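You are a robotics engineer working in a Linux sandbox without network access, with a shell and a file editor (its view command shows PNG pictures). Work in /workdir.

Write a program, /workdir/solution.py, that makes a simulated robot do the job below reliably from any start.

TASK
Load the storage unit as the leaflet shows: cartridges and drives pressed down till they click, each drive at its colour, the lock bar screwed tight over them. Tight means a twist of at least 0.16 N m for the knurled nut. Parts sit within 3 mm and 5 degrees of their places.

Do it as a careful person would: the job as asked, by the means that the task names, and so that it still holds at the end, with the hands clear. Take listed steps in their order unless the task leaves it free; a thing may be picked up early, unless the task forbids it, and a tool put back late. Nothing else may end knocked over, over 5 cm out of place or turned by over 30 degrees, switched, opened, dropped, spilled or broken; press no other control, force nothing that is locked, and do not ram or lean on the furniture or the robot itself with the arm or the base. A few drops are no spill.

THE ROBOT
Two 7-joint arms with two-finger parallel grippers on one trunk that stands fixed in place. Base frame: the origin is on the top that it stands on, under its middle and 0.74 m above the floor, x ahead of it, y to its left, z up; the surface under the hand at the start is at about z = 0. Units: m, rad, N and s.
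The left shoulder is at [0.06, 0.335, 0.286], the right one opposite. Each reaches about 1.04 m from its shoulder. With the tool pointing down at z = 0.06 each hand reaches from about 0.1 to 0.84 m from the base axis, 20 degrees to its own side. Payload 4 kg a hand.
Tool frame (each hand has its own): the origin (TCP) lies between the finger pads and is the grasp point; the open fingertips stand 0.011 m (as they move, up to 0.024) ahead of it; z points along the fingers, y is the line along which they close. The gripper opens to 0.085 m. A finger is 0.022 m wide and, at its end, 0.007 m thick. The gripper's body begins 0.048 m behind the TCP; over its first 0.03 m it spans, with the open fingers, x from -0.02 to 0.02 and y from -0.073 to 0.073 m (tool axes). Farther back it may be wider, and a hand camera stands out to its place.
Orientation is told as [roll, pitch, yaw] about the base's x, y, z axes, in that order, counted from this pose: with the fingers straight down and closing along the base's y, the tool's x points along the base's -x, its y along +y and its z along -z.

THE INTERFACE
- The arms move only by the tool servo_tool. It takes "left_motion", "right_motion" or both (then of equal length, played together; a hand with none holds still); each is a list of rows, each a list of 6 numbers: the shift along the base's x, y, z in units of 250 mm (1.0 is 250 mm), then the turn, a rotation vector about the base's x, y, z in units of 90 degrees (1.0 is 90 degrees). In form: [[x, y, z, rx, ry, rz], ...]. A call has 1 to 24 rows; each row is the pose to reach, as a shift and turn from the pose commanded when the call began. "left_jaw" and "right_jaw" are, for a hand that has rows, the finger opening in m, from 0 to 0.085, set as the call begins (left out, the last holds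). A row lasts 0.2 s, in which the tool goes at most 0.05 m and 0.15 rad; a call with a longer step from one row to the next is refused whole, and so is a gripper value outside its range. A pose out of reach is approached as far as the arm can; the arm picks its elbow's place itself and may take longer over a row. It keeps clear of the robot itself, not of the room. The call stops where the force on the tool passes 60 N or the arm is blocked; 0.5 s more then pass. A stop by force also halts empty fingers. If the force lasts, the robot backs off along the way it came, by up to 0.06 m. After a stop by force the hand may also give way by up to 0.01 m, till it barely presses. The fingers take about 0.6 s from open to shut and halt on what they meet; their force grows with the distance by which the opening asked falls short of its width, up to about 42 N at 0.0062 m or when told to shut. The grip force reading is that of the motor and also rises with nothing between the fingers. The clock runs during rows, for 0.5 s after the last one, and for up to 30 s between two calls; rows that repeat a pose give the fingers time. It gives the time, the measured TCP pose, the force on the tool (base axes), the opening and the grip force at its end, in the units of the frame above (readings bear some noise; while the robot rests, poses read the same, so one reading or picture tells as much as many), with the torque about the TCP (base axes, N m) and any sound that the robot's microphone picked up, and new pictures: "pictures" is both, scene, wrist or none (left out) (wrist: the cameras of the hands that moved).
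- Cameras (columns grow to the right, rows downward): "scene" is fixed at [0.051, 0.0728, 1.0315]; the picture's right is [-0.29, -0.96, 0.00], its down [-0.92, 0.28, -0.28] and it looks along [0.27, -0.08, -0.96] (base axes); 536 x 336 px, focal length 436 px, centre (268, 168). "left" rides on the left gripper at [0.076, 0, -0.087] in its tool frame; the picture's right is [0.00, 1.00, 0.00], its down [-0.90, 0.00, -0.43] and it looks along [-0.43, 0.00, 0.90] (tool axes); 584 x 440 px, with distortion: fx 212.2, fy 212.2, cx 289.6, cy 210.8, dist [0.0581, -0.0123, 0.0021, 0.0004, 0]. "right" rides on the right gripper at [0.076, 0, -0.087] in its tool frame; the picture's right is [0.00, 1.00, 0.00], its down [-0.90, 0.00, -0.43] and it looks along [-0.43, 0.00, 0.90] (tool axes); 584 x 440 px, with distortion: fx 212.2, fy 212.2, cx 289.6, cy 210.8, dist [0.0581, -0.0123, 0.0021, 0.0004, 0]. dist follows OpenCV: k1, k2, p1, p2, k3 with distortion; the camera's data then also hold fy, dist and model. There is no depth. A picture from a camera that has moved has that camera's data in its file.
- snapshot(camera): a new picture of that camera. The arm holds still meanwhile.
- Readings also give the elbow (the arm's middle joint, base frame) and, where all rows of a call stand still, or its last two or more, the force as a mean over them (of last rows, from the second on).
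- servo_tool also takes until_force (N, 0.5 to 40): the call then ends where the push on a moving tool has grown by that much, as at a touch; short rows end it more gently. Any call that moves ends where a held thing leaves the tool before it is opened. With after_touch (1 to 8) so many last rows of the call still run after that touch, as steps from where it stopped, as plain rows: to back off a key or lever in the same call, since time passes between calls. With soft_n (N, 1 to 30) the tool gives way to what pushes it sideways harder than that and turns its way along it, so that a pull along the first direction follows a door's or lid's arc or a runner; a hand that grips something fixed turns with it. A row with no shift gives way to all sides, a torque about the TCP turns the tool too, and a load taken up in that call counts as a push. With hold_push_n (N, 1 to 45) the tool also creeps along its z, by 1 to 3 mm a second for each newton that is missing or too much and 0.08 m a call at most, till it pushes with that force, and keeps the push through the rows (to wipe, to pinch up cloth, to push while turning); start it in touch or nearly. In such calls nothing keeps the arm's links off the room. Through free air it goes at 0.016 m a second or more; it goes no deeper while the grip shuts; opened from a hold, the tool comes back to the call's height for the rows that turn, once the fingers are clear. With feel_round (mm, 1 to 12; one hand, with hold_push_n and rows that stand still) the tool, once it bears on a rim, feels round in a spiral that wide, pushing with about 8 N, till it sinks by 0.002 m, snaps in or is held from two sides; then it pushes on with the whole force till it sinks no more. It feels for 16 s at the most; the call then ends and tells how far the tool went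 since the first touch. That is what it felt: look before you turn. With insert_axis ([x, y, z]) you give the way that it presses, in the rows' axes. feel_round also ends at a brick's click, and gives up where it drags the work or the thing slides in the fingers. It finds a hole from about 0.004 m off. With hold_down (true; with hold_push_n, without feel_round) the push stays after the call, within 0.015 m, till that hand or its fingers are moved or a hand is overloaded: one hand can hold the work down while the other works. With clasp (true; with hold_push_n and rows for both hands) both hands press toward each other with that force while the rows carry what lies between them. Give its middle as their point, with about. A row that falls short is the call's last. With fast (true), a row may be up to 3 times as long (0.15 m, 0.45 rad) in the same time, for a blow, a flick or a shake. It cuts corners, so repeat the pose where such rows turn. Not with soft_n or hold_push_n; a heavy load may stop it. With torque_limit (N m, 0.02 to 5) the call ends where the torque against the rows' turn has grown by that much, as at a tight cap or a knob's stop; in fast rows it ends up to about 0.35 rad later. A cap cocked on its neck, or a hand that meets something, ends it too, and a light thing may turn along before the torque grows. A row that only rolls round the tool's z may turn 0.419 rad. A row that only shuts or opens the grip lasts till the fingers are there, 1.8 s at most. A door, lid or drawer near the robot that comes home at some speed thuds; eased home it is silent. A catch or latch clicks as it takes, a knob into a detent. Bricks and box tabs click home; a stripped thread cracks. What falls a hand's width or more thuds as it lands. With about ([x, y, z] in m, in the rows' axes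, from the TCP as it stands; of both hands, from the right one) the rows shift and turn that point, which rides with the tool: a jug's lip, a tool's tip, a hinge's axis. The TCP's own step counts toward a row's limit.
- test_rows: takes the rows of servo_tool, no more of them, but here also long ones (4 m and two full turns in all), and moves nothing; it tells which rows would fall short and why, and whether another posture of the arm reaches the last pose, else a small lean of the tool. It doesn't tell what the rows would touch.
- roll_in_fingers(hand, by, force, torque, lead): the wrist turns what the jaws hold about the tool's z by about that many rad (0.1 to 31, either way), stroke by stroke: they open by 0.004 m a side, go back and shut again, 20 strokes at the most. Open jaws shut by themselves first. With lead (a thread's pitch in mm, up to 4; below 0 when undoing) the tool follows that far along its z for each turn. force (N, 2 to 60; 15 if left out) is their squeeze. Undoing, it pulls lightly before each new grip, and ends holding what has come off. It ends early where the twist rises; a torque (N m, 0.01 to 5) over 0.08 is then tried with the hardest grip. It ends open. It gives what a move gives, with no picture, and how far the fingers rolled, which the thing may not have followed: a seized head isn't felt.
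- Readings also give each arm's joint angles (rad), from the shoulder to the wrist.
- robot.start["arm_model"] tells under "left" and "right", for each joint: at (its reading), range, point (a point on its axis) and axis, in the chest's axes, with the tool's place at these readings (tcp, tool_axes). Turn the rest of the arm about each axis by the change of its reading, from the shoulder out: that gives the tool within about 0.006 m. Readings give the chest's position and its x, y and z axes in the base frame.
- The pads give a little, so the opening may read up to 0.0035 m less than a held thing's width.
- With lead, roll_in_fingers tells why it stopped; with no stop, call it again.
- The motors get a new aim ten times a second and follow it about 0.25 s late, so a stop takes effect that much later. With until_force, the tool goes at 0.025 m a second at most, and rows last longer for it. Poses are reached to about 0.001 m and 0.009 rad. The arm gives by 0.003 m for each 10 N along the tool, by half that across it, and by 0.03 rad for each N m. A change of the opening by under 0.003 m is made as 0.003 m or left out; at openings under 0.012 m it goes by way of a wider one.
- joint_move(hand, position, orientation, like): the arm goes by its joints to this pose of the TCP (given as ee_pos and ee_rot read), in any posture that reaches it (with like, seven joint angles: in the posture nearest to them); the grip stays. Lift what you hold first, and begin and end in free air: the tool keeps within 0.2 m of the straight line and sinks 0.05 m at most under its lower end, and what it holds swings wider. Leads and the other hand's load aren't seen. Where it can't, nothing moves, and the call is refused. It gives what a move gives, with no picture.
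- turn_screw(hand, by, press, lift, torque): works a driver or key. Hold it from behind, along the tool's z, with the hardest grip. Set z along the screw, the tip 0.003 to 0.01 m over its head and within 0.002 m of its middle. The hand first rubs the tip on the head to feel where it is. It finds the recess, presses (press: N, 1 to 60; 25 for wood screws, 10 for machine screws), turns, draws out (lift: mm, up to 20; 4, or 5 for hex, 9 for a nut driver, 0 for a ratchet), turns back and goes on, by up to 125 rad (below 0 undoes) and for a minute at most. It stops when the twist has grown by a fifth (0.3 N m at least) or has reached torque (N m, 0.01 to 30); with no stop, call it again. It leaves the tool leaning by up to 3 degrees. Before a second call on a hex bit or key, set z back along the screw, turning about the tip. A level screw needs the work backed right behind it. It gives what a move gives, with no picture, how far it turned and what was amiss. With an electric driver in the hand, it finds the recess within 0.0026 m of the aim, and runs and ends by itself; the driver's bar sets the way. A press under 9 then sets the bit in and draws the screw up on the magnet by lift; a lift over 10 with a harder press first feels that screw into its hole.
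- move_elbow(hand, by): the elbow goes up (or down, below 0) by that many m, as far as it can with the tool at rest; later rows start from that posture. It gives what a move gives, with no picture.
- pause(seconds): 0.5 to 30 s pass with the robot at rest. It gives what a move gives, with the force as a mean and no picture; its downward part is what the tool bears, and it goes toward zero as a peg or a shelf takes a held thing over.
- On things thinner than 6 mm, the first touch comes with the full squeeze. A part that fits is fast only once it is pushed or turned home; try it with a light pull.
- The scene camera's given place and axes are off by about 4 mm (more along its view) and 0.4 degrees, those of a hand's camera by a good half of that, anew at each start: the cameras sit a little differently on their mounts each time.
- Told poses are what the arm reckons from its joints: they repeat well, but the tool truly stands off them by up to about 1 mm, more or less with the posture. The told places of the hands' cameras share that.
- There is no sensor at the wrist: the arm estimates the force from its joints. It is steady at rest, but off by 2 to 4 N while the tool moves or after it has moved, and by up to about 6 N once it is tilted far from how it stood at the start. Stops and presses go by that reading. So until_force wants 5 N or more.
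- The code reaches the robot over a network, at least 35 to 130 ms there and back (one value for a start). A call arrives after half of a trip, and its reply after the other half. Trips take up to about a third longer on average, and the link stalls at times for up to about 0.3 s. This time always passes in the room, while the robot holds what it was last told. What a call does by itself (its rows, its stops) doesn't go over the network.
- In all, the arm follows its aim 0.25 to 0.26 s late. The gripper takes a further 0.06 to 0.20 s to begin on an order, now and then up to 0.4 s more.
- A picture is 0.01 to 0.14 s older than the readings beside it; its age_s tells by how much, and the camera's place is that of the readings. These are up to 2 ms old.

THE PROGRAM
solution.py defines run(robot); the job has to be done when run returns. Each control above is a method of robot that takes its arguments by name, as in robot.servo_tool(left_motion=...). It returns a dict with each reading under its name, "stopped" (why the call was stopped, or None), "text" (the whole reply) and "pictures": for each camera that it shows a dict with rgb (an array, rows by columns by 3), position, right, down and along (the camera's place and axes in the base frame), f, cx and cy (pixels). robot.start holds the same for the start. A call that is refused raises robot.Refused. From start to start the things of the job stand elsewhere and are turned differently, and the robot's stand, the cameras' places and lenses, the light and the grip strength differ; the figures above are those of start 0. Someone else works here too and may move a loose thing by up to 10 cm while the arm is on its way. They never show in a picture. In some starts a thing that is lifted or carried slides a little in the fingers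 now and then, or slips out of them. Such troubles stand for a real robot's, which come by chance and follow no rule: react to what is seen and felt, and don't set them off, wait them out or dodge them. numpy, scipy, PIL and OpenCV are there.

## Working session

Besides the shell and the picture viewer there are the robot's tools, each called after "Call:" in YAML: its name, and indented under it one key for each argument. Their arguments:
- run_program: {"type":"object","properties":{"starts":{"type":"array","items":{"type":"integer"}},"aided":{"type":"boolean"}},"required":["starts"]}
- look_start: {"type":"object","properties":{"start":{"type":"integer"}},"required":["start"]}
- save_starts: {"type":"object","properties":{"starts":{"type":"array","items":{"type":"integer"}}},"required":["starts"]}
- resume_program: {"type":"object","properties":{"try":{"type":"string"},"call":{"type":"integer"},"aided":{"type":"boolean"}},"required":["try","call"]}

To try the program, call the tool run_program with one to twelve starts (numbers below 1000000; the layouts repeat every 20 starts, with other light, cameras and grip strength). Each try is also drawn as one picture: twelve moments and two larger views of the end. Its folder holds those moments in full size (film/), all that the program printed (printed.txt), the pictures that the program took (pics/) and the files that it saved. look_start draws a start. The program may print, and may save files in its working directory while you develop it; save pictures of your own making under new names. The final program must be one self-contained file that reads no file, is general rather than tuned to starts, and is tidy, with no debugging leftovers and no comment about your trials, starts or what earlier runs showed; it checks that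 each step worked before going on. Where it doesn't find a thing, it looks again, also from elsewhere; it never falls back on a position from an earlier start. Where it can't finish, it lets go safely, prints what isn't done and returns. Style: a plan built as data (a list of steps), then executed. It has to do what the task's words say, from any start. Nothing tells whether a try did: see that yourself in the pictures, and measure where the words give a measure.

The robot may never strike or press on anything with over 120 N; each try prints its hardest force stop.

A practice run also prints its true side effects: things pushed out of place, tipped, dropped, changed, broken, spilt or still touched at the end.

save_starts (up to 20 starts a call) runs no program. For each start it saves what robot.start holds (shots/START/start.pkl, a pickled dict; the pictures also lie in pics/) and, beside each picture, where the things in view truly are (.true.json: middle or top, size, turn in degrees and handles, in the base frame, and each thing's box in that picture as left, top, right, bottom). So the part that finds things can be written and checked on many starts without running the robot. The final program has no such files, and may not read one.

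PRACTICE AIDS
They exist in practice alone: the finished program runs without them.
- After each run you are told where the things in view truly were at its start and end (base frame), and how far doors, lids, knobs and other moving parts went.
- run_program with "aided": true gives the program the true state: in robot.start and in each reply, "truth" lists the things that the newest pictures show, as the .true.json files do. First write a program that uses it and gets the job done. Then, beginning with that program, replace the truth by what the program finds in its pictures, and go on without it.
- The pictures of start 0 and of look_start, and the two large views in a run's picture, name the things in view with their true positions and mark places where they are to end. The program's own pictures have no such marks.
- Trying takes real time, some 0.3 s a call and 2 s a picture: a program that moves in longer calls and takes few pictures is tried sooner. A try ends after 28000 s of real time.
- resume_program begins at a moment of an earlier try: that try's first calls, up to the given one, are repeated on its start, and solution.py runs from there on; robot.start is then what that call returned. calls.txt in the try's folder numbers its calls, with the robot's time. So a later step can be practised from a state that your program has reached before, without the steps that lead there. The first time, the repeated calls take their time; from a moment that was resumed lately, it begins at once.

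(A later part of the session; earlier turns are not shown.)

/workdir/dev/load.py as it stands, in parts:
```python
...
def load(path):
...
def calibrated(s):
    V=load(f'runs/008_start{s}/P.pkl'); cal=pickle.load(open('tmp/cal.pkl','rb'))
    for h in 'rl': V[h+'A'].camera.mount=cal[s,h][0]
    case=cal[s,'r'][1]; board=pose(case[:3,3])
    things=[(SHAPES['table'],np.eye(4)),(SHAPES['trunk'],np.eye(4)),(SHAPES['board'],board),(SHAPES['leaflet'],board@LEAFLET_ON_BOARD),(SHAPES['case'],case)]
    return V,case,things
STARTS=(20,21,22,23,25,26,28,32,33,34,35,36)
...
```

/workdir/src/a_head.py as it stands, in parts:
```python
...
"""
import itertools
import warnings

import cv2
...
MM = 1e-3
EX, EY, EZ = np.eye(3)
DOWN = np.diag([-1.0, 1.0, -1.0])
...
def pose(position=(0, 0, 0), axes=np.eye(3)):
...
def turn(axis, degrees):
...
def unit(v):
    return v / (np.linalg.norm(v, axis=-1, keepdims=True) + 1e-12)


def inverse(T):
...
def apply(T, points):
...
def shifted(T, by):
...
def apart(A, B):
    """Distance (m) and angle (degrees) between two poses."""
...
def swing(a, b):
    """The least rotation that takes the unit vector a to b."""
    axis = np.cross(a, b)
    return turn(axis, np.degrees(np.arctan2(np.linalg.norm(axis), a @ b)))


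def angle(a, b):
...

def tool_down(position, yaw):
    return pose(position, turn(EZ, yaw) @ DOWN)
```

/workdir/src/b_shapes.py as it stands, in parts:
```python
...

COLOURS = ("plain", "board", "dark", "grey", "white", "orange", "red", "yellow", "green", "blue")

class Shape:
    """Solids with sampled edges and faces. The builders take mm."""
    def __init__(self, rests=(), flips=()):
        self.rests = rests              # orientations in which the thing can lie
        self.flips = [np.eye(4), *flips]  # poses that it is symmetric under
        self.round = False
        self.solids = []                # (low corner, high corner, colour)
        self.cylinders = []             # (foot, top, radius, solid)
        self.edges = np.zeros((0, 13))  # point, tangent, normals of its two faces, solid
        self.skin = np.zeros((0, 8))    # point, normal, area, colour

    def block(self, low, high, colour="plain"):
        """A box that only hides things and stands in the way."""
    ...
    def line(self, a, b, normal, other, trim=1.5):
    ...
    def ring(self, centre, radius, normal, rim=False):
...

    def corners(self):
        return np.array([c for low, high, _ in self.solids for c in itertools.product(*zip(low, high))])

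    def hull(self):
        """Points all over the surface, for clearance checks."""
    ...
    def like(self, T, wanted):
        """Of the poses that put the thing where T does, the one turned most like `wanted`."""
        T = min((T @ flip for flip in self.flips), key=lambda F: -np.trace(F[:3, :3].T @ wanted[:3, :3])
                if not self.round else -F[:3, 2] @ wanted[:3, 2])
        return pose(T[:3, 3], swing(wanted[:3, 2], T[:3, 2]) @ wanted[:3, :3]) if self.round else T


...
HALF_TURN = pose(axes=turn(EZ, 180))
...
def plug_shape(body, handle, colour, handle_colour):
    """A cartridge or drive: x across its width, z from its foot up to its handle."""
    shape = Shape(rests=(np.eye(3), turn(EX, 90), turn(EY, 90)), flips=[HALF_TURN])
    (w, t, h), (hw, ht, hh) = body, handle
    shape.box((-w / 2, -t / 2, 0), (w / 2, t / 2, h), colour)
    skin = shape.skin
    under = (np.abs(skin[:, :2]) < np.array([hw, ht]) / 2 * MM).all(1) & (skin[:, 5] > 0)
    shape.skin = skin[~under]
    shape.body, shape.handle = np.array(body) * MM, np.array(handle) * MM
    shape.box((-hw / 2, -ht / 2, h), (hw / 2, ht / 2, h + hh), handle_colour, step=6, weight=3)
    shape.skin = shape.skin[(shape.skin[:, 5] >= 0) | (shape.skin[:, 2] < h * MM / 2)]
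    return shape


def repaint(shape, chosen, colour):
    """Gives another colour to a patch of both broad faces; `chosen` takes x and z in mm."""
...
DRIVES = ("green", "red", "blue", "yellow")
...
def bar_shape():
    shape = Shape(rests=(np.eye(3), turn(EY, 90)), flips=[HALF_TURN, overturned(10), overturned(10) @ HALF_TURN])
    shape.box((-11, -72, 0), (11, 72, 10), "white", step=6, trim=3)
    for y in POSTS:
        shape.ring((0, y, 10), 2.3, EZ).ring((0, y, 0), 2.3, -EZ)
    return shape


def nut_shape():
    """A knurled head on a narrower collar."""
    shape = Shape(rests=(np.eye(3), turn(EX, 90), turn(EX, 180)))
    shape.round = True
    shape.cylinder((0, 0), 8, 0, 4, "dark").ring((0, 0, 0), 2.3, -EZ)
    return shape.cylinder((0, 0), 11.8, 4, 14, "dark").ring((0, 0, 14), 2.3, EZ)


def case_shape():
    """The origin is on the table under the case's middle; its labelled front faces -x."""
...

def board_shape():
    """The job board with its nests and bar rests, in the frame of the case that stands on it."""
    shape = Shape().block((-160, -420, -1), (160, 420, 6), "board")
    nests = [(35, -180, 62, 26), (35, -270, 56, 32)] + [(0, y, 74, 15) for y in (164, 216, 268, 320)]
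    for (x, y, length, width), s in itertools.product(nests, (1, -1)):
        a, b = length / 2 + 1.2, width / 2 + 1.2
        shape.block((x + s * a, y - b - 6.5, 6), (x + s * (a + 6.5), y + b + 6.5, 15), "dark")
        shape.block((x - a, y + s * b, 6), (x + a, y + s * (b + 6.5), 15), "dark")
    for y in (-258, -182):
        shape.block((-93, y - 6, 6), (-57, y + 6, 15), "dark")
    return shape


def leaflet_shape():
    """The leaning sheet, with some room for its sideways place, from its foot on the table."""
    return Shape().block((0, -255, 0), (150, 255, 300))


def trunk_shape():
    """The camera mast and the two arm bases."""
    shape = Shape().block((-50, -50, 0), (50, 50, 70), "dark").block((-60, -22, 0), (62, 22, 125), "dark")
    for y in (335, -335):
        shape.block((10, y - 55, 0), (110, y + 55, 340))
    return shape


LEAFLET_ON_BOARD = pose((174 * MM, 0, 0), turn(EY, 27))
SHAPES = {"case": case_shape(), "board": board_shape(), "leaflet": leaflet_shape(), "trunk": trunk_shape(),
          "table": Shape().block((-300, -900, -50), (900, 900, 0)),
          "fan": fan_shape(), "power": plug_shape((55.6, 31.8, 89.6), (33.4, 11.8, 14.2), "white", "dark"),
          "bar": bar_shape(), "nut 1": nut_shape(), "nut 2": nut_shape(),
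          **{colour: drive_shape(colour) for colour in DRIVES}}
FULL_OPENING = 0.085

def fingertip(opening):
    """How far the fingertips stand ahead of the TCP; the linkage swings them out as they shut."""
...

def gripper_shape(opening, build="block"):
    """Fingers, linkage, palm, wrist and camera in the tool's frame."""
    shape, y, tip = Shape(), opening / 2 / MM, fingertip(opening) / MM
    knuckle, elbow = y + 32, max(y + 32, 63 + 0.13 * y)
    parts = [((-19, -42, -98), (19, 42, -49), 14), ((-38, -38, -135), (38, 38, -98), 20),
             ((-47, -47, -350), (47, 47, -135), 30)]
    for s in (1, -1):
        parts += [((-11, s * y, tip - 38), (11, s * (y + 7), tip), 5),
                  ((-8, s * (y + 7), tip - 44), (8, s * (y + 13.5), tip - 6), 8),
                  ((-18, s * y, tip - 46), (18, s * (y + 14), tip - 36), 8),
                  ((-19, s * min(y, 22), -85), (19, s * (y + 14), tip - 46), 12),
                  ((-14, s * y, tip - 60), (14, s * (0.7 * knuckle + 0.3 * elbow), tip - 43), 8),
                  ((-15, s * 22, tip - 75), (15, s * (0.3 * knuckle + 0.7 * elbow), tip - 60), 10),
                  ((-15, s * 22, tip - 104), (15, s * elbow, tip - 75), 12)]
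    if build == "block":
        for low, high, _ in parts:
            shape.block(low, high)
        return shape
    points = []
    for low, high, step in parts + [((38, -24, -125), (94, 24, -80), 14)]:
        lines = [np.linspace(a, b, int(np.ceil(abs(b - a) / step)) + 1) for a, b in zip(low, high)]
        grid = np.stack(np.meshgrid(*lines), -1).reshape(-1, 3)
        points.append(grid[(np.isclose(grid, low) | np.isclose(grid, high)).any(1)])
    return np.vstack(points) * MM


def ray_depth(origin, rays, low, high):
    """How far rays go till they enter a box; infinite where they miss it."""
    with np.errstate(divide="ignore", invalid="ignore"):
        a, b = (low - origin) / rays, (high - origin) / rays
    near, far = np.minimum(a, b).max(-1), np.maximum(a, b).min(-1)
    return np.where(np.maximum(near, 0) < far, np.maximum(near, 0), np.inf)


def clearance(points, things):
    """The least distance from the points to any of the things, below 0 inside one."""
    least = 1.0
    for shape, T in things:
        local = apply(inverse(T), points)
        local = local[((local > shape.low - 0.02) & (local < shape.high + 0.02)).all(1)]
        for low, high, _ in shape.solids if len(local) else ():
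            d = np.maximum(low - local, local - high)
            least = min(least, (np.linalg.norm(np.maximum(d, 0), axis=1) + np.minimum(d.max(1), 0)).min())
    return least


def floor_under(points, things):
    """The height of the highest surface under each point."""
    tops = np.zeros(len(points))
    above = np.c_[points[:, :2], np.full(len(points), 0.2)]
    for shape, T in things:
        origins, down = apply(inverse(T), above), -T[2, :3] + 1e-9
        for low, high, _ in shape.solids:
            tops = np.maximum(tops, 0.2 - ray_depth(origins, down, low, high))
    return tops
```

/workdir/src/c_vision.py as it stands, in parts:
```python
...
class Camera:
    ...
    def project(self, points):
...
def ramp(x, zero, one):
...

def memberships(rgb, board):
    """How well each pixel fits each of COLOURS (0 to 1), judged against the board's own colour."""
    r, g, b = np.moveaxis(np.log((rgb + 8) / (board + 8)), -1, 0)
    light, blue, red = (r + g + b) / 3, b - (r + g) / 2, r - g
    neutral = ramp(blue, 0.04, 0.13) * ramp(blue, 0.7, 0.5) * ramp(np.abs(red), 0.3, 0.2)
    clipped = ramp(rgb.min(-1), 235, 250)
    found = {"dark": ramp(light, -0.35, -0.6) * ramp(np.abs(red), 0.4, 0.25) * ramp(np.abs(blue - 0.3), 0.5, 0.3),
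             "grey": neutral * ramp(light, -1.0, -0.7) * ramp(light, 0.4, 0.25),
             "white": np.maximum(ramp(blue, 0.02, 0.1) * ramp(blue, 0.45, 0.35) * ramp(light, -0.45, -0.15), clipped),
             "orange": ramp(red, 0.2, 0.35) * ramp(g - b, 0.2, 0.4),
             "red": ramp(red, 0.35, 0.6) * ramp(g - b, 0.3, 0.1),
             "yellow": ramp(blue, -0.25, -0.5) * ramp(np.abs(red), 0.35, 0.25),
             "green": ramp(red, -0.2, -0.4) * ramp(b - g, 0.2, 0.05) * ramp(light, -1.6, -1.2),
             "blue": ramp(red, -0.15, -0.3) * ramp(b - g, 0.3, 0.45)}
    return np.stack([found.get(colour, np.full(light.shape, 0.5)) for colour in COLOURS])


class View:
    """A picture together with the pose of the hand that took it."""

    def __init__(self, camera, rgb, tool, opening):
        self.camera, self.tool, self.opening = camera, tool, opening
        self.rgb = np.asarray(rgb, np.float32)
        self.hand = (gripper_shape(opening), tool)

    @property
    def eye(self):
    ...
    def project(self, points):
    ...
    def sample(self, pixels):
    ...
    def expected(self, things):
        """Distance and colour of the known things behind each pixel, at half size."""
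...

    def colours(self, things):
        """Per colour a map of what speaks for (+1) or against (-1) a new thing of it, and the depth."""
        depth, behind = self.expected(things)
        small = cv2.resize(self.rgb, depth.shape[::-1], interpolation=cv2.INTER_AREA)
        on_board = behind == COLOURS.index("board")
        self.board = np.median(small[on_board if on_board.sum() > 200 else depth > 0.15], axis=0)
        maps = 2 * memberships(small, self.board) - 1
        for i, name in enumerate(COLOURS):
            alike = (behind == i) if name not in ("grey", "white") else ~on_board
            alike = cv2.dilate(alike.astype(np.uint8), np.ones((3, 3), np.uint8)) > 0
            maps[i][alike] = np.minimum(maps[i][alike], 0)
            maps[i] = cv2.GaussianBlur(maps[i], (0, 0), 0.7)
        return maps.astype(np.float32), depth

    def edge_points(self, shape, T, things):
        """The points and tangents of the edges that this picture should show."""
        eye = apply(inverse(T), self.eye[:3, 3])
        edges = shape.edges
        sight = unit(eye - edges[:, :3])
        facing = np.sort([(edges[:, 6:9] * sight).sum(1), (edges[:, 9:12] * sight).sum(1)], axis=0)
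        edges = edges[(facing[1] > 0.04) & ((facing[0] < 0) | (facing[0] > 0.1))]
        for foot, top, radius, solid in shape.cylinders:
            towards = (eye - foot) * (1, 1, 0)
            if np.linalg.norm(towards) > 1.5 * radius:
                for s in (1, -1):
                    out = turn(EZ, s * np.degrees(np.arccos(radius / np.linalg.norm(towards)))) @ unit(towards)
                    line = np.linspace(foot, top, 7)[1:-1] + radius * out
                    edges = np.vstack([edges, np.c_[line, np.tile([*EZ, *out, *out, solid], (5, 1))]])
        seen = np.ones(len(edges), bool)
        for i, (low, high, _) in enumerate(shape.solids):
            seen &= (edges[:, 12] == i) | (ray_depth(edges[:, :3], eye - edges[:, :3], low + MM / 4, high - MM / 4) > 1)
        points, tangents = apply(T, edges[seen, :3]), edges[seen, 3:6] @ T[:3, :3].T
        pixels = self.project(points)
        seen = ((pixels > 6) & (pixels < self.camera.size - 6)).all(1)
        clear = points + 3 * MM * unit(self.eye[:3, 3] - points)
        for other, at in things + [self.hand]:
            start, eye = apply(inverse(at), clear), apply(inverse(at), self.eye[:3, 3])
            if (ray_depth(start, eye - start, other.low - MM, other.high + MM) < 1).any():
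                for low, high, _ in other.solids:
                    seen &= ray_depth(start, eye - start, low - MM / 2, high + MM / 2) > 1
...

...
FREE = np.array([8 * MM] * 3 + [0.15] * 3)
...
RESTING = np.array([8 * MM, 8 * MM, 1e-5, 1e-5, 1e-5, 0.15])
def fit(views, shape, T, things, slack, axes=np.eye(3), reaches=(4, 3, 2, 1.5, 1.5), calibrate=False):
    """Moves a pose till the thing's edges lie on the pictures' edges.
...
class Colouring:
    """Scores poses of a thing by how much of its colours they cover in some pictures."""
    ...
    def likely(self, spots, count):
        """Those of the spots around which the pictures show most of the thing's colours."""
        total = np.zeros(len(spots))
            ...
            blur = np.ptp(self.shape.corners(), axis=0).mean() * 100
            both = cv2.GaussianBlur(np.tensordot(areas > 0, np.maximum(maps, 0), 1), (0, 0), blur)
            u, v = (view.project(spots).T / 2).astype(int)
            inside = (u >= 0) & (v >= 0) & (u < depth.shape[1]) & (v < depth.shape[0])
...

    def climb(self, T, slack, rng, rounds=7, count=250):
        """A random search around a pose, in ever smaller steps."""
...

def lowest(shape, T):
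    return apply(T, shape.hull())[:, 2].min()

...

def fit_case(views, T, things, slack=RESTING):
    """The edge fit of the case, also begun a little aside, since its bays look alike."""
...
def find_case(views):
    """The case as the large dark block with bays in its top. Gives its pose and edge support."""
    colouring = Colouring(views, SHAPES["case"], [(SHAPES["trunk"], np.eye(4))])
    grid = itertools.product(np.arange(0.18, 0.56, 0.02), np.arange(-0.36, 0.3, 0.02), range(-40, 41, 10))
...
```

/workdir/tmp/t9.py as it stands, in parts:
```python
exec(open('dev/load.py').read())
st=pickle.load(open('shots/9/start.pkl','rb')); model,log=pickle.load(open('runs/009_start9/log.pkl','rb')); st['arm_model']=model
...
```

```bash
cd /workdir && python3 - <<'E'
s=open('src/a_head.py').read()
s=s.replace("import itertools\nimport warnings\n","import functools\nimport itertools\nimport warnings\nfrom collections import namedtuple\n")
s=s.replace('''def tool_down(position, yaw):''','''def lean(T):
    """Degrees between a pose's z and straight up."""
    return angle(T[:3, 2], EZ)


def tool_down(position, yaw):''')
open('src/a_head.py','w').write(s)

s=open('src/b_shapes.py').read()
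s=s.replace('''        self.skin = np.zeros((0, 8))    # point, normal, area, colour
''','''        self.skin = np.zeros((0, 8))    # point, normal, area, colour
        self.pinches = []               # (frame between two faces that face along its y, size in it, bonus)
''')
s=s.replace('''    def corners(self):''','''    def pinch(self, middle, axes, size, bonus=0.0):
        for flip in (np.eye(4), HALF_TURN):
            self.pinches.append((pose(np.array(middle) * MM, axes) @ flip, np.array(size) * MM, bonus))

    def corners(self):''')
s=s.replace('''    shape.body, shape.handle = np.array(body) * MM, np.array(handle) * MM
''','')
s=s.replace('''    shape.skin = shape.skin[(shape.skin[:, 5] >= 0) | (shape.skin[:, 2] < h * MM / 2)]
''','''    shape.skin = shape.skin[(shape.skin[:, 5] >= 0) | (shape.skin[:, 2] < h * MM / 2)]
    for (width, thickness, height), foot in ((body, 0), (handle, h)):
        shape.pinch((0, 0, foot + height / 2), turn(EZ, 90), (thickness, width, height), bonus=0.2)
        shape.pinch((0, 0, foot + height / 2), np.eye(3), (width, thickness, height))
''')
s=s.replace('''        shape.ring((0, y, 10), 2.3, EZ).ring((0, y, 0), 2.3, -EZ)
''','''        shape.ring((0, y, 10), 2.3, EZ).ring((0, y, 0), 2.3, -EZ)
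    shape.pinch((0, 0, 5), turn(EZ, 90), (144, 22, 10))
    shape.pinch((0, 0, 5), turn(EY, 90) @ turn(EZ, 90), (144, 10, 22))
''')
s=s.replace('''    shape.round = True
''','''    shape.round = True
    for yaw in range(0, 180, 15):
        shape.pinch((0, 0, 9), turn(EZ, yaw), (8, 23.6, 10))
''')
i,j=s.index('def board_shape'),s.index('def trunk_shape')
s=s[:i]+'''def board_shape():
    """The job board. Its origin is on the table under its middle."""
    shape = Shape().block((-160, -420, -1), (160, 420, 6), "board")
    for out, along in ((EX, EY), (-EX, EY), (EY, EX), (-EY, EX)):
        middle, half = out * (160, 420, 0) + 6 * EZ, along * (150, 410, 0)
        shape.line(middle - half, middle + half, EZ, EZ)
    return shape


def nests_shape():
    """The nests and the bar's rests on the board."""
    shape = Shape()
    nests = [(35, -180, 62, 26), (35, -270, 56, 32)] + [(0, y, 74, 15) for y in (164, 216, 268, 320)]
    for (x, y, length, width), s in itertools.product(nests, (1, -1)):
        a, b = length / 2 + 1.2, width / 2 + 1.2
        shape.block((x + s * a, y - b - 6.5, 6), (x + s * (a + 6.5), y + b + 6.5, 15), "dark")
        shape.block((x - a, y + s * b, 6), (x + a, y + s * (b + 6.5), 15), "dark")
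    for y in (-258, -182):
        shape.block((-93, y - 6, 6), (-57, y + 6, 15), "dark")
    return shape


def leaflet_shape():
    """The leaning sheet, with some room for its sideways place, from its foot on the table."""
    return Shape().block((0, -255, 0), (150, 255, 300))


def walls_shape():
    """What lies behind and left of the board and is to be kept clear of."""
    return Shape().block((360, -900, 0), (600, 900, 1200)).block((-500, 630, 0), (600, 900, 1200))


'''+s[j:]
i,j=s.index('SHAPES = {'),s.index('          "table"')
s=s[:i]+'''SHAPES = {"case": case_shape(), "board": board_shape(), "nests": nests_shape(), "leaflet": leaflet_shape(),
          "walls": walls_shape(), "trunk": trunk_shape(),
'''+s[j:]
i,j=s.index('def gripper_shape'),s.index('def ray_depth')
s=s[:i]+'''def gripper_boxes(opening):
    """Palm, wrist, fingers and linkage in the tool's frame: corners and a spacing for points, in mm."""
    y, tip = opening / 2 / MM, fingertip(opening) / MM
    knuckle, elbow = y + 32, max(y + 32, 63 + 0.13 * y)
    boxes = [((-19, -42, -98), (19, 42, -49), 9), ((-42, -42, -135), (42, 42, -94), 17),
             ((-52, -52, -360), (52, 52, -130), 35)]
    for s in (1, -1):
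        boxes += [((-11, s * y, tip - 38), (11, s * (y + 7), tip), 6),
                  ((-8, s * (y + 7), tip - 44), (8, s * (y + 13.5), tip - 6), 8),
                  ((-18, s * y, tip - 46), (18, s * (y + 14), tip - 36), 10),
                  ((-19, s * min(y, 22), -85), (19, s * (y + 14), tip - 46), 14),
                  ((-14, s * y, tip - 60), (14, s * (0.7 * knuckle + 0.3 * elbow), tip - 43), 10),
                  ((-15, s * 22, tip - 75), (15, s * (0.3 * knuckle + 0.7 * elbow), tip - 60), 15),
                  ((-15, s * 22, tip - 104), (15, s * elbow, tip - 75), 15)]
    return boxes


def gripper_shape(opening):
    shape = Shape()
    for low, high, _ in gripper_boxes(opening):
        shape.block(low, high)
    return shape


@functools.lru_cache(maxsize=None)
def gripper_points(opening, width):
    """Points on the gripper and its camera, as wide as at `opening` and as long as when shut on `width`."""
    points = []
    for low, high, step in gripper_boxes(opening) + [((42, -28, -130), (100, 28, -75), 15)]:
        lines = [np.linspace(a, b, int(np.ceil(abs(b - a) / step)) + 1) for a, b in zip(low, high)]
        grid = np.stack(np.meshgrid(*lines), -1).reshape(-1, 3)
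        points.append(grid[(np.isclose(grid, low) | np.isclose(grid, high)).any(1)])
    return np.vstack(points) * MM + (fingertip(width) - fingertip(opening)) * EZ


'''+s[j:]
i,j=s.index('def clearance'),s.index('def floor_under')
s=s[:i]+'''def clearance(points, poses, things, enough=0.01):
    """For each pose of a set of points: their least distance to the things, up to `enough`; below 0 inside one."""
    poses, points = np.reshape(poses, (-1, 4, 4)), points.astype(np.float32)
    least = np.full(len(poses), enough)
    for (shape, T), first in itertools.product(things, range(0, len(poses), 200)):
        local = (inverse(T) @ poses[first:first + 200]).astype(np.float32)
        x, y, z = (local[:, :3, :3] @ points.T + local[:, :3, 3:]).transpose(1, 0, 2)
        (x0, y0, z0), (x1, y1, z1) = shape.low - enough, shape.high + enough
        near = np.nonzero((x > x0) & (x < x1) & (y > y0) & (y < y1) & (z > z0) & (z < z1))
        if len(near[0]):
            local, distances = np.array([x[near], y[near], z[near]]), []
            for low, high, _ in shape.solids:
                d = np.maximum(low[:, None] - local, local - high[:, None])
                distances.append(np.linalg.norm(np.maximum(d, 0), axis=0) + np.minimum(d.max(0), 0))
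            np.minimum.at(least, first + near[0], np.min(distances, axis=0))
    return least


'''+s[j:]
open('src/b_shapes.py','w').write(s)

s=open('dev/load.py').read()
s=s.replace("(SHAPES['leaflet'],board@","(SHAPES['nests'],board),(SHAPES['walls'],board),(SHAPES['leaflet'],board@")
open('dev/load.py','w').write(s)
E
cat > src/e_grips.py <<'E'
# ---------------------------------------------------------------- grips

Grip = namedtuple("Grip", "tool width opening merit kind")    # the tool's pose is in the part's frame
PAD = np.array([(x, 0, -z) for x in range(-10, 11, 2) for z in range(1, 38, 2)]) * MM
FIRM_AREA = 400 * MM * MM
LEAST_ROOM = 1.5 * MM
MOST_LEAN = 62              # of the tool, degrees


def with_room(grips, T, things):
    """The grips that fit between the things when their part is at T; more room adds to their merit."""
    fitting = []
    for (opening, width), group in itertools.groupby(sorted(grips, key=lambda g: (g.opening, g.width)),
                                                     key=lambda g: (g.opening, g.width)):
        group = list(group)
        rooms = clearance(gripper_points(opening, width), T @ np.array([g.tool for g in group]), things, 6 * MM)
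        fitting += [g._replace(merit=g.merit + 0.3 * min(room / (3 * MM), 1) + 0.1 * room / (6 * MM))
                    for g, room in zip(group, rooms) if room > LEAST_ROOM]
    return sorted(fitting, key=lambda g: -g.merit)


def grips_on(shape, T, straight):
    """Grips from above on a part at T. Straight ones lie along the part's own middle line."""
    grips = []
    for index, (frame, size, bonus) in enumerate(shape.pinches):
        width, (half_side, _, half_height) = size[1], size / 2
        if abs((T @ frame)[2, 1]) > 0.6 or (straight and frame[2, 2] < 0.9):
            continue
        for pitch in [0] if straight else range(-165, 181, 15):
            axes = turn(EY, pitch) @ DOWN
            tilt = 180 - lean(T @ frame @ pose(axes=axes))
            if tilt > MOST_LEAN:
                continue
            sides = [0] if straight else np.linspace(-half_side, half_side, 5 + 2 * int(half_side / (12 * MM)))
            heights = np.arange(-half_height - 2 * MM, half_height, 1 * MM if straight else 4 * MM)
            for side, height in itertools.product(sides, heights):
                pad = apply(pose((side, 0, height), axes), PAD)
                touching = pad[(np.abs(pad) <= size / 2).all(1)]
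                area = len(touching) * 4 * MM * MM
                if area < 0.35 * min(FIRM_AREA, size[0] * size[2]):
                    continue
                lever = np.linalg.norm(apply(frame, touching.mean(0)) - shape.middle)
                merit = bonus + np.sqrt(min(area / FIRM_AREA, 1)) - 2 * lever - tilt / 400
                tool = frame @ pose((side, 0, height), axes) @ pose(-fingertip(width) * EZ)
                for spare in (14 * MM, 8 * MM):
                    grips.append(Grip(tool, width, min(width + spare, FULL_OPENING), merit, (index, pitch)))
    return with_room(grips, np.eye(4), [(shape, np.eye(4))])
E
cat > tmp/t10.py <<'E'
exec(open('dev/load.py').read())
ref=pickle.load(open('tmp/ref.pkl','rb'))
print(len(gripper_points(.07,.06)))
for s in STARTS:
    V,case,things=calibrated(s); parts={n:(SHAPES[n],T) for (k,n),T in ref.items() if k==s}
    for n in ('power','fan'):
        sh,T=parts.pop(n)
        if lean(T)<45: continue
        t0=time.time(); g0=grips_on(sh,T,False); t1=time.time(); g=with_room(g0,T,things+list(parts.values()))
        up=[x for x in g if 180-lean(x.tool)<MOST_LEAN]
        def d(x): return f'[{x.kind} m{x.merit:.2f} op{x.opening*1e3:.0f} z{x.tool[2,3]*1e3:.0f} tilt{180-lean(T@x.tool):.0f}]'
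        print(s,n,((apply(T,sh.middle)-case[:3,3])*1e3).round()[:2],'handle->',round(np.degrees(np.arctan2(T[1,2],T[0,2]))),len(g0),len(g),len(up),d(g[0]) if g else '',d(up[0]) if up else '',f'{t1-t0:.1f} {time.time()-t1:.1f}s')
E
python3 tmp/t10.py
```

```text
1292
20 power [ 103. -256.] handle-> -83 3340 1426 430 [(0, 90) m1.93 op70 z18 tilt0] [(0, 60) m1.87 op70 z32 tilt30] 0.2 0.8s
20 fan [ 95. -98.] handle-> -105 3590 28 8 [(4, 75) m1.30 op41 z110 tilt15] [(4, 60) m1.04 op47 z115 tilt30] 0.2 0.9s
21 power [ 102. -293.] handle-> -109 3340 1657 497 [(0, 90) m1.92 op70 z50 tilt0] [(0, 60) m1.88 op70 z76 tilt30] 0.2 0.8s
21 fan [  97. -111.] handle-> -112 3590 34 6 [(0, 135) m1.66 op70 z5 tilt45] [(0, 60) m1.40 op70 z95 tilt30] 0.2 0.8s
22 power [ 105. -276.] handle-> -108 3340 1526 448 [(0, 90) m1.92 op70 z14 tilt0] [(0, 60) m1.87 op70 z28 tilt30] 0.2 0.8s
22 fan [ 111. -123.] handle-> 36 3590 405 37 [(0, 90) m1.98 op76 z54 tilt0] [(1, -60) m1.87 op76 z51 tilt30] 0.2 0.8s
25 power [ 106. -247.] handle-> 100 3340 1461 253 [(0, 90) m1.95 op70 z78 tilt0] [(1, -60) m1.89 op70 z72 tilt30] 0.2 0.8s
25 fan [  93. -103.] handle-> -106 3590 20 2 [(4, 90) m1.35 op47 z104 tilt0] [(5, -45) m0.96 op47 z116 tilt45] 0.2 0.9s
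26 power [  69. -325.] handle-> 5 3340 1244 160 [(0, 90) m1.95 op70 z74 tilt0] [(0, 60) m1.90 op70 z68 tilt30] 0.2 0.8s
26 fan [ 104. -124.] handle-> 137 3590 689 55 [(1, -90) m1.96 op76 z70 tilt0] [(1, -60) m1.81 op70 z39 tilt30] 0.2 0.9s
28 power [  90. -320.] handle-> -145 3340 1483 553 [(0, 90) m1.95 op70 z26 tilt0] [(0, 60) m1.89 op70 z40 tilt30] 0.2 0.8s
28 fan [  94. -115.] handle-> -130 3590 205 0 [(0, 90) m1.91 op76 z10 tilt0]  0.2 0.8s
32 power [  25. -329.] handle-> 6 3340 1018 240 [(0, 90) m1.92 op70 z14 tilt0] [(0, 60) m1.86 op70 z24 tilt30] 0.2 0.8s
32 fan [ 112. -171.] handle-> 100 3590 1013 168 [(0, 90) m1.91 op76 z10 tilt0] [(0, 60) m1.81 op76 z23 tilt30] 0.2 0.8s
33 fan [101. -71.] handle-> 74 3590 15 7 [(4, 75) m1.29 op41 z110 tilt15] [(4, 60) m1.04 op47 z115 tilt30] 0.2 0.8s
34 power [ 100. -248.] handle-> -73 3340 1246 442 [(0, 90) m1.93 op70 z18 tilt0] [(0, 60) m1.87 op70 z32 tilt30] 0.2 0.8s
35 power [  43. -329.] handle-> -4 3340 1207 328 [(0, 90) m1.92 op70 z50 tilt0] [(0, 60) m1.80 op70 z84 tilt30] 0.2 0.8s
36 fan [  99. -117.] handle-> -127 3590 265 8 [(0, 90) m1.91 op76 z14 tilt0] [(4, 60) m1.15 op47 z115 tilt30] 0.2 0.8s
```

```bash
cd /workdir && python3 - <<'E'
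s=open('src/c_vision.py').read()
i,j=s.index('def memberships'),s.index('class View')
s=s[:i]+'''def memberships(rgb, board):
    """How well each pixel fits each of COLOURS (0 to 1), judged against the board's own colour."""
    r, g, b = np.moveaxis(np.log((rgb + 8) / (board + 8)), -1, 0)
    light, blue, red = (r + g + b) / 3, b - (r + g) / 2, r - g
    drab = ramp(np.abs(red + 0.03), 0.22, 0.13) * ramp(np.abs(blue - 0.1), 0.3, 0.2)
    neutral, black = drab * ramp(blue, 0.02, 0.06), drab * ramp(light, -0.8, -1.1)
    found = {"dark": np.maximum(black, neutral * ramp(light, -0.1, -0.3)),
             "grey": np.maximum(black, neutral * ramp(light, 0.3, 0.15)),
             "white": np.maximum(neutral * ramp(light, -0.9, -0.6), ramp(rgb.min(-1), 235, 250)),
             "orange": ramp(red, 0.2, 0.35) * ramp(g - b, 0.1, 0.3),
             "red": ramp(red, 0.45, 0.7) * ramp(g - b, 0.3, 0.1),
             "yellow": ramp(blue, -0.35, -0.6) * ramp(np.abs(red), 0.35, 0.25),
             "green": ramp(red, -0.25, -0.45) * ramp(b - g, 0.0, -0.15) * ramp(light, -1.7, -1.35),
             "blue": ramp(red, -0.15, -0.3) * ramp(b - g, 0.25, 0.4)}
    return np.stack([found.get(colour, np.full(light.shape, 0.5)) for colour in COLOURS])


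def grown(mask, pixels):
    return cv2.dilate(mask.astype(np.uint8), np.ones((2 * pixels + 1,) * 2, np.uint8)) > 0


'''+s[j:]
i,j=s.index('    def colours(self'),s.index('    def edge_points')
s=s[:i]+'''    def board_colour(self, small, on_board):
        """The colour of the board; if its place isn't known yet, that of the most beige of the bright pixels."""
        if on_board.sum() > 200:
            return np.median(small[on_board], axis=0)
        bright = small[small.mean(-1) > np.percentile(small.mean(-1), 55)]
        blueness = bright[:, 2] / (bright[:, :2].mean(1) + 1)
        return np.median(bright[blueness < np.percentile(blueness, 35)], axis=0)

    def colours(self, things):
        """Per colour a map of what speaks for (+1) or against (-1) a new thing of it, and the depth."""
        depth, behind = self.expected(things)
        small = cv2.resize(self.rgb, depth.shape[::-1], interpolation=cv2.INTER_AREA)
        on_board, on_table = behind == COLOURS.index("board"), behind == COLOURS.index("table")
        maps = 2 * memberships(small, self.board_colour(small, on_board)) - 1
        light = small.mean(-1)
        stands_out = ramp(np.abs(np.log((light + 8) / (cv2.medianBlur(light.astype(np.uint8), 61) + 8.0))), 0.12, 0.3)
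        for i, name in enumerate(COLOURS):
            unsure = grown(behind == i, 1) | grown(behind == 0, 3)
            if name in ("grey", "white"):
                unsure |= grown(~on_board & ~on_table, 1)
                maps[i] = np.where(grown(on_table, 1), np.minimum(maps[i], stands_out), maps[i])
            maps[i] = cv2.GaussianBlur(np.where(unsure, np.minimum(maps[i], 0), maps[i]), (0, 0), 0.7)
        return maps.astype(np.float32), depth

'''+s[j:]
s=s.replace('''            both = cv2.GaussianBlur(np.tensordot(areas > 0, np.maximum(maps, 0), 1), (0, 0), blur)
''','''            both = np.tensordot(areas > 0, np.maximum(maps, 0), 1)
            both = cv2.GaussianBlur(both, (0, 0), blur) - 0.7 * cv2.GaussianBlur(both, (0, 0), 2.5 * blur)
''')
i,j=s.index('def lowest'),s.index('def fit_case')
s=s[:i]+'''Sighting = namedtuple("Sighting", "pose support flat")
LEAST_SUPPORT = 0.5


def lowest(shape, T):
    return apply(T, shape.hull())[:, 2].min()


def settled(shape, T, things):
    """The nearest pose that rests flat on what is under it, or None if T clearly leans or hovers."""
    up = T[2, :3]
    axis = np.eye(3)[np.abs(up).argmax()] * np.sign(up[np.abs(up).argmax()])
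    if shape.round and abs(up[2]) < 0.7:
        axis = unit(up * (1, 1, 0))
    if angle(up, axis) > (25 if shape.round else 12):
        return None
    R = swing(T[:3, :3] @ axis, EZ) @ T[:3, :3]
    T = pose(apply(T, shape.middle) - R @ shape.middle, R)
    foot = lowest(shape, T)
    levels = np.unique(floor_under(apply(T, shape.hull()), things).round(4))
    level = levels[np.abs(levels - foot).argmin()]
    return shifted(T, (level - foot) * EZ) if abs(level - foot) < 10 * MM else None


def refine(views, shape, T, things):
    """The edge fit of a loose thing. It is taken to rest flat unless leaning fits clearly better."""
    free, support = fit(views, shape, T, things, FREE)
    sightings = [Sighting(free, support, False)]
    for start in (T, free):
        flat = settled(shape, start, things)
        if flat is not None:
            sightings.append(Sighting(*fit(views, shape, flat, things, RESTING), True))
    possible = [s for s in sightings if clearance(shape.hull(), s.pose, things)[0] > -3 * MM]
    return max(possible, key=lambda s: s.support + 0.15 * s.flat, default=Sighting(T, 0.0, False))


def search(views, shape, things, spots):
    """Looks for a loose thing above the given spots of floor. Gives its pose, or None."""
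    colouring, rng = Colouring(views, shape, things), np.random.default_rng(0)
    batches = []
    for rest in shape.rests:
        height = -lowest(shape, pose(-rest @ shape.middle, rest))
        middles = colouring.likely(spots + height * EZ, 150)
        for yaw in np.arange(0, 360 if abs(rest[2, 2]) < 0.5 else 1 if shape.round else 180, 15):
            batch = np.tile(pose(axes=turn(EZ, yaw) @ rest), (len(middles), 1, 1))
            batch[:, :3, 3] = middles - batch[0, :3, :3] @ shape.middle
            batches.append(batch)
    poses = np.concatenate(batches)
    starts, found = [], []
    for T in poses[np.argsort(-colouring(poses))[:600]]:
        if len(starts) < 8 and all(differ(shape, T, other, 0.015, 30) for other in starts):
            starts.append(T)
    for T in starts:
        flat, flat_score = colouring.climb(T, RESTING, rng)
        leaning, leaning_score = colouring.climb(flat, FREE * (0.7, 0.7, 0.7, 2, 2, 1), rng, rounds=9)
        for start in [flat] + [leaning] * int(leaning_score > flat_score + 0.01):
            sighting = refine(views, shape, start, things)
            colour = colouring(sighting.pose[None])[0]
            if sighting.support > LEAST_SUPPORT and colour > 0.1:
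                upright = shape.round and lean(sighting.pose) < 60
                found.append((colour + sighting.support + 0.15 * sighting.flat + 0.1 * upright, sighting.pose))
    return max(found, key=lambda f: f[0], default=(0, None))[1]


def differ(shape, A, B, distance, degrees):
    A = shape.like(A, B)
    return np.linalg.norm(apply(A, shape.middle) - apply(B, shape.middle)) > distance or apart(A, B)[1] > degrees


'''+s[j:]
open('src/c_vision.py','w').write(s)
s=open('src/b_shapes.py').read()
s=s.replace('COLOURS = ("plain", "board", "dark"','COLOURS = ("plain", "table", "board", "dark"')
s=s.replace('Shape().block((-300, -900, -50), (900, 900, 0))','Shape().block((-300, -900, -50), (900, 900, 0), "table")')
s=s.replace('''Shape().block((-50, -50, 0), (50, 50, 70), "dark").block((-60, -22, 0), (62, 22, 125), "dark")''','''Shape().block((-50, -50, 0), (50, 50, 70)).block((-200, -28, 0), (62, 28, 125))''')
s=s.replace('''        T = min((T @ flip for flip in self.flips), key=lambda F: -np.trace(F[:3, :3].T @ wanted[:3, :3])
                if not self.round else -F[:3, 2] @ wanted[:3, 2])
        return pose(T[:3, 3], swing(wanted[:3, 2], T[:3, 2]) @ wanted[:3, :3]) if self.round else T''','''        if self.round:
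            return pose(T[:3, 3], swing(wanted[:3, 2], T[:3, 2]) @ wanted[:3, :3])
        return max((T @ flip for flip in self.flips), key=lambda F: np.trace(F[:3, :3].T @ wanted[:3, :3]))''')
open('src/b_shapes.py','w').write(s)
s=open('src/a_head.py').read()
s=s.replace('''    axis = np.cross(a, b)
    return turn(axis, np.degrees(np.arctan2(np.linalg.norm(axis), a @ b)))''','''    axis = np.cross(a, b) + 1e-9 * np.cross(a, (1, 2, 3))
    return turn(axis, np.degrees(np.arctan2(np.linalg.norm(axis), a @ b)))''')
s=s.replace("return v / (np.linalg.norm(v, axis=-1, keepdims=True) + 1e-12)","return v / (np.linalg.norm(v, axis=-1, keepdims=True) + 1e-20)")
open('src/a_head.py','w').write(s)
E
cat > tmp/t3.py <<'E'
exec(open('dev/load.py').read())
ref=pickle.load(open('tmp/ref.pkl','rb'))
def spots_for(things,step=0.007):
    g=np.stack(np.meshgrid(np.arange(0.08,0.56,step),np.arange(-0.6,0.5,step),[0.0]),-1).reshape(-1,3)
    g[:,2]=floor_under(g,things); return g[g[:,2]<0.16]
for s in (map(int,sys.argv[1].split(',')) if len(sys.argv)>1 else STARTS):
    V,case,things=calibrated(s); spots=spots_for(things); line=f'{s}'; t0=time.time(); found={}
    order=[(c,('lA','lF')) for c in DRIVES]+[('fan',('rA','rB','rE')),('power',('rA','rB','rE')),('bar',('rA','rB','rE')),('nut 1',('rC','lC','lF')),('nut 2',('rC','lC','lF'))]
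    for name,keys in order:
        T=search([V[k] for k in keys],SHAPES[name],things+list(found.values()),spots)
        if T is None: line+=f' {name} NONE'
        else: found[name]=(SHAPES[name],T)
    for name,keys in order:
        if name not in found: continue
        sh,T=found.pop(name); r=refine([V[k] for k in keys],sh,T,things+list(found.values())); T=r.pose; found[name]=(sh,T)
        R=min((t for (k,n),t in ref.items() if k==s and n[:3]==name[:3]),key=lambda t:np.linalg.norm(apply(t,sh.middle)-apply(T,sh.middle)))
        line+=f' | {name[:3]} {np.linalg.norm(apply(R,sh.middle)-apply(T,sh.middle))*1e3:.1f} {apart(sh.like(T,R),R)[1]:.0f}d {r.support:.2f}{"" if r.flat else " L"}'
    print(line,f'{time.time()-t0:.0f}s',flush=True)
E
(python3 tmp/t3.py 20,21,22,23,25,26 > tmp/o1.txt &  python3 tmp/t3.py 28,32,33,34,35,36 > tmp/o2.txt; wait); cat tmp/o1.txt tmp/o2.txt; python3 tmp/t1.py | cut -c1-200 | awk '{print $1,$4,$5,$6,$7}' | tr '\n' ';'
python3 - <<'E'
exec(open('dev/load.py').read())
V,case,things=calibrated(22); v=V['rD']
Y,Z=np.meshgrid(np.arange(.06,-.06,-.0002),np.arange(.09,.05,-.0002))
im=np.clip(v.sample(v.project(apply(case,np.stack([Y*0-.052,Y,Z],-1)))),0,255)[...,::-1].astype(np.uint8).copy()
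for z in (80,70,60): cv2.line(im,(0,int((90-z)/.2)),(20,int((90-z)/.2)),(255,255,255))
cv2.imwrite('tmp/a.png',im)
E
```

```text
20 | gre 0.9 0d 0.89 | red 1.3 1d 0.95 | blu 1.0 0d 0.93 | yel 0.9 1d 0.96 | fan 0.8 1d 0.79 | pow 0.2 0d 0.88 | bar 1.3 0d 0.90 | nut 0.6 0d 0.97 | nut 1.0 0d 0.97 36s
21 | gre 1.1 1d 0.88 | red 0.7 1d 0.90 | blu 1.4 1d 0.88 | yel 0.7 0d 0.94 | fan 0.2 0d 0.71 | pow 0.2 0d 0.84 | bar 0.6 0d 0.89 | nut 0.9 0d 0.98 | nut 0.8 0d 0.97 36s
22 nut 1 NONE nut 2 NONE | gre 0.8 0d 0.88 | red 0.4 0d 0.96 | blu 0.5 0d 0.93 | yel 0.5 0d 0.93 | fan 0.2 0d 0.81 | pow 0.1 0d 0.84 | bar 0.1 0d 0.92 36s
23 | gre 1.7 0d 0.92 | red 1.8 0d 0.97 | blu 2.0 1d 0.92 | yel 1.9 0d 0.96 | fan 0.1 0d 0.89 | pow 0.1 0d 0.84 | bar 0.9 0d 0.88 | nut 1.5 0d 0.79 | nut 2.0 0d 0.76 37s
25 nut 1 NONE nut 2 NONE | gre 0.3 1d 0.73 | red 0.7 1d 0.78 | blu 0.4 0d 0.82 | yel 0.3 1d 0.78 | fan 0.4 0d 0.69 | pow 0.2 0d 0.88 | bar 0.2 0d 0.88 39s
26 nut 1 NONE nut 2 NONE | gre 1.1 1d 0.89 | red 1.5 1d 0.97 | blu 0.8 1d 0.96 | yel 1.3 1d 0.99 | fan 0.5 0d 0.72 | pow 0.4 0d 0.82 | bar 0.2 0d 0.89 37s
28 nut 1 NONE nut 2 NONE | gre 0.4 1d 0.88 | red 1.1 0d 0.94 | blu 0.1 0d 0.90 | yel 0.8 0d 0.99 | fan 1.1 0d 0.74 | pow 0.2 0d 0.86 | bar 0.1 0d 0.90 37s
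32 nut 1 NONE nut 2 NONE | gre 3.4 2d 0.83 | red 2.0 0d 0.96 | blu 1.8 0d 0.93 | yel 1.7 0d 0.95 | fan 0.2 0d 0.80 | pow 0.1 0d 0.87 | bar 0.3 0d 0.89 36s
33 | gre 0.8 1d 0.84 | red 0.9 0d 0.92 | blu 0.7 1d 0.91 | yel 0.9 0d 0.96 | fan 1.3 0d 0.78 | pow 0.1 0d 0.88 | bar 0.6 0d 0.90 | nut 0.4 0d 0.96 | nut 0.4 0d 0.96 36s
34 nut 1 NONE nut 2 NONE | gre 0.5 0d 0.78 | red 0.8 1d 0.88 | blu 0.2 1d 0.91 | yel 0.8 1d 0.92 | fan 0.4 0d 0.82 | pow 0.1 0d 0.90 | bar 0.3 0d 0.89 36s
35 | gre 0.3 0d 0.90 | red 0.5 0d 0.97 | blu 0.6 1d 0.95 | yel 0.5 0d 0.98 | fan 0.1 2d 0.58 | pow 0.2 0d 0.81 | bar 1.4 13d 0.95 L | nut 0.2 0d 0.99 | nut 4.0 0d 0.74 37s
36 nut 1 NONE nut 2 NONE | gre 1.8 0d 0.87 | red 2.4 1d 0.93 | blu 1.1 0d 0.95 | yel 1.8 1d 0.98 | fan 1.1 0d 0.75 | pow 0.1 0d 0.86 | bar 0.7 0d 0.83 39s
20 [-206.8 305.1] 0.00 [0.0,;21 [-205.2 305.1] 0.00 [0.0,;22 [-209.2 306.3] 0.00 [0.0,;23 [-202.1 -390.9] 0.00 [0.0,;25 [-6.2 1.5] 0.97 [0.97,;26 [-136. 429.2] 0.00 [0.0,;28 [-136. 429.2] 0.00 [0.0,;32 [0.2 1.5] 0.97 [0.97,;33 [-209.2 306.3] 0.00 [0.0,;34 [-204.7 360.5] 0.00 [0.0,;35 [-175. 410.] 0.00 [0.0,;36 [-167.5 390. ] 0.00;
```

View /workdir/tmp/a.png

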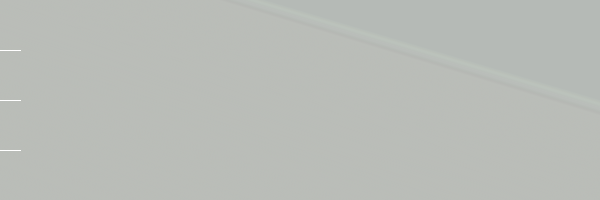

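```bash
cd /workdir && sed -i 's/Colouring(views, SHAPES\["case"\], \[(SHAPES\["trunk"\], np.eye(4))\])/Colouring(views, SHAPES["case"], [(SHAPES[name], np.eye(4)) for name in ("table", "trunk")])/' src/c_vision.py && python3 tmp/t1.py | cut -c1-220
python3 - <<'E'
exec(open('dev/load.py').read())
V,case,things=calibrated(22); v=V['rD']
Y,Z=np.meshgrid(np.arange(.06,-.06,-.0002),np.arange(.09,.05,-.0002))
im=np.clip(v.sample(v.project(apply(case,np.stack([Y*0-.052,Y,Z],-1)))),0,255)[...,::-1].astype(np.uint8).copy()
for z in (80,70,60): cv2.line(im,(0,int((90-z)/.2)),(20,int((90-z)/.2)),(255,255,255))
ref=pickle.load(open('tmp/ref.pkl','rb')); rows=[]
for s in (22,25,26):
    V,case,things=calibrated(s); things+=[(SHAPES[n],T) for (k,n),T in ref.items() if k==s and 'nut' not in n]; row=[]
    for k in ('rC','lC','lF'):
        maps,depth=V[k].colours(things)
        row+=[cv2.resize(V[k].rgb,(292,220))[::-1,::-1,::-1],np.repeat((maps[3][::-1,::-1,None]+1)*127,3,2)]
    rows.append(np.hstack(row))
a=np.vstack(rows).astype(np.uint8); b=np.zeros((200,a.shape[1],3),np.uint8); b[:,:im.shape[1]]=im[:200]
cv2.imwrite('tmp/a.png',np.vstack([a,b]))
E
```

```text
20 | r [-0.7  0.7] 0.99 [0.99, 0.98, 0.93, 0.95] cal [0.97 0.57] -0.03 0.96 d[-1.   0.3  0.2] | l [ 1.5 -1.7] 0.93 [0.94, 0.97, 0.96] cal [-0.03 -0.75] -0.13 0.96 d[ 0.5  1.6 -0.4] 2.4s
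21 | r [ 0.9 -4. ] 0.96 [0.96, 0.91, 0.84, 0.93] cal [0.42 0.62] -0.04 0.92 d[ 0.8  3.6 -2.8] | l [-0.  -0.7] 0.92 [0.92, 0.97, 0.96] cal [-0.81  0.19] -0.09 0.95 d[0.7 0.3 0.2] 4.3s
22 | r [ 2.6 -1.3] 0.98 [0.98, 1.0, 0.95, 0.97] cal [-0.21  0.35] 0.19 0.98 d[ 2.5  0.6 -3.5] | l [ 1.  -1.4] 0.95 [0.95, 0.9, 0.92] cal [-0.44  0.3 ] -0.06 0.92 d[ 2.3  1.7 -4.3] 2.9s
23 | r [3.7 1.8] 0.98 [0.98, 0.93, 0.93, 0.96] cal [ 0.22 -0.06] -0.25 0.95 d[ 2.2 -1.6 -1.3] | l [-2.4 -1.2] 0.97 [0.97, 0.99, 0.96] cal [-1.11  0.04] 0.14 0.97 d[ 0.3  1.5 -3.2] 2.7s
25 | r [-6.2  1.5] 0.97 [0.97, 0.91, 0.92, 0.97] cal [ 0.07 -0.11] 0.07 0.95 d[-6.5 -0.7  1.7] | l [-3.8  1. ] 0.89 [0.89, 0.9, 0.93] cal [0.24 0.1 ] -0.12 0.91 d[-3.1 -1.2  1.5] 6.4s
26 | r [-1.4 -1.3] 0.91 [0.91, 0.86, 0.85, 0.95] cal [-0.5   0.32] 0.24 0.87 d[-2.4  0.9  0.4] | l [1.9 0.7] 0.98 [0.98, 0.97, 0.93] cal [0.26 0.07] 0.34 0.96 d[ 1.3  0.4 -3.7] 2.8s
28 | r [-3.3  1.3] 0.99 [0.99, 0.93, 0.89, 0.95] cal [-0.02  0.43] 0.11 0.95 d[-3.3 -0.6 -3.1] | l [1.7 1.2] 0.95 [0.95, 0.97, 0.94] cal [-0.41  0.27] -0.30 0.95 d[ 0.8  0.3 -0.3] 2.6s
32 | r [0.2 1.5] 0.97 [0.97, 0.89, 0.88, 0.93] cal [ 0.24 -0.1 ] -0.11 0.92 d[-0.  -0.6 -0.5] | l [ 2.1 -0.5] 0.95 [0.95, 0.98, 0.94] cal [ 0.4  -1.49] -0.01 0.95 d[ 0.8 -0.7 -1.8] 1.6s
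33 | r [-4.   3.6] 0.99 [0.99, 0.96, 0.96, 0.99] cal [-0.26 -0.29] 0.08 0.98 d[-1.9 -1.9  0.5] | l [-5.1  0.2] 0.93 [0.93, 0.98, 0.97] cal [0.01 0.06] 0.11 0.95 d[-4.3  0.7  1.7] 6.1s
34 | r [ 1.8 -1.7] 0.94 [0.94, 0.96, 0.93, 0.93] cal [-0.21  0.14] 0.07 0.94 d[ 1.   2.4 -2.6] | l [ 4.8 -1.1] 0.93 [0.93, 0.95, 0.93] cal [ 1.14 -0.07] 0.37 0.94 d[ 5.4  1.5 -1.1] 3.8s
35 | r [ 1.  -1.7] 0.97 [0.97, 0.84, 0.98, 0.82] cal [0.16 0.54] 0.02 0.93 d[ 1.8  3.4 -2.8] | l [-0.9 -0.9] 0.96 [0.96, 0.98, 0.96] cal [ 0.33 -0.4 ] 0.01 0.96 d[-0.6 -0.1 -3.7] 3.7s
36 | r [-0.4 -2.7] 0.98 [0.98, 0.95, 0.9, 0.96] cal [-0.18 -0.26] -0.08 0.94 d[-2.2  2.7 -3.8] | l [-1.5  0.3] 0.94 [0.94, 0.95, 0.96] cal [-0.62  0.24] -0.41 0.95 d[-0.6  0.3 -2.4] 1.9s
```

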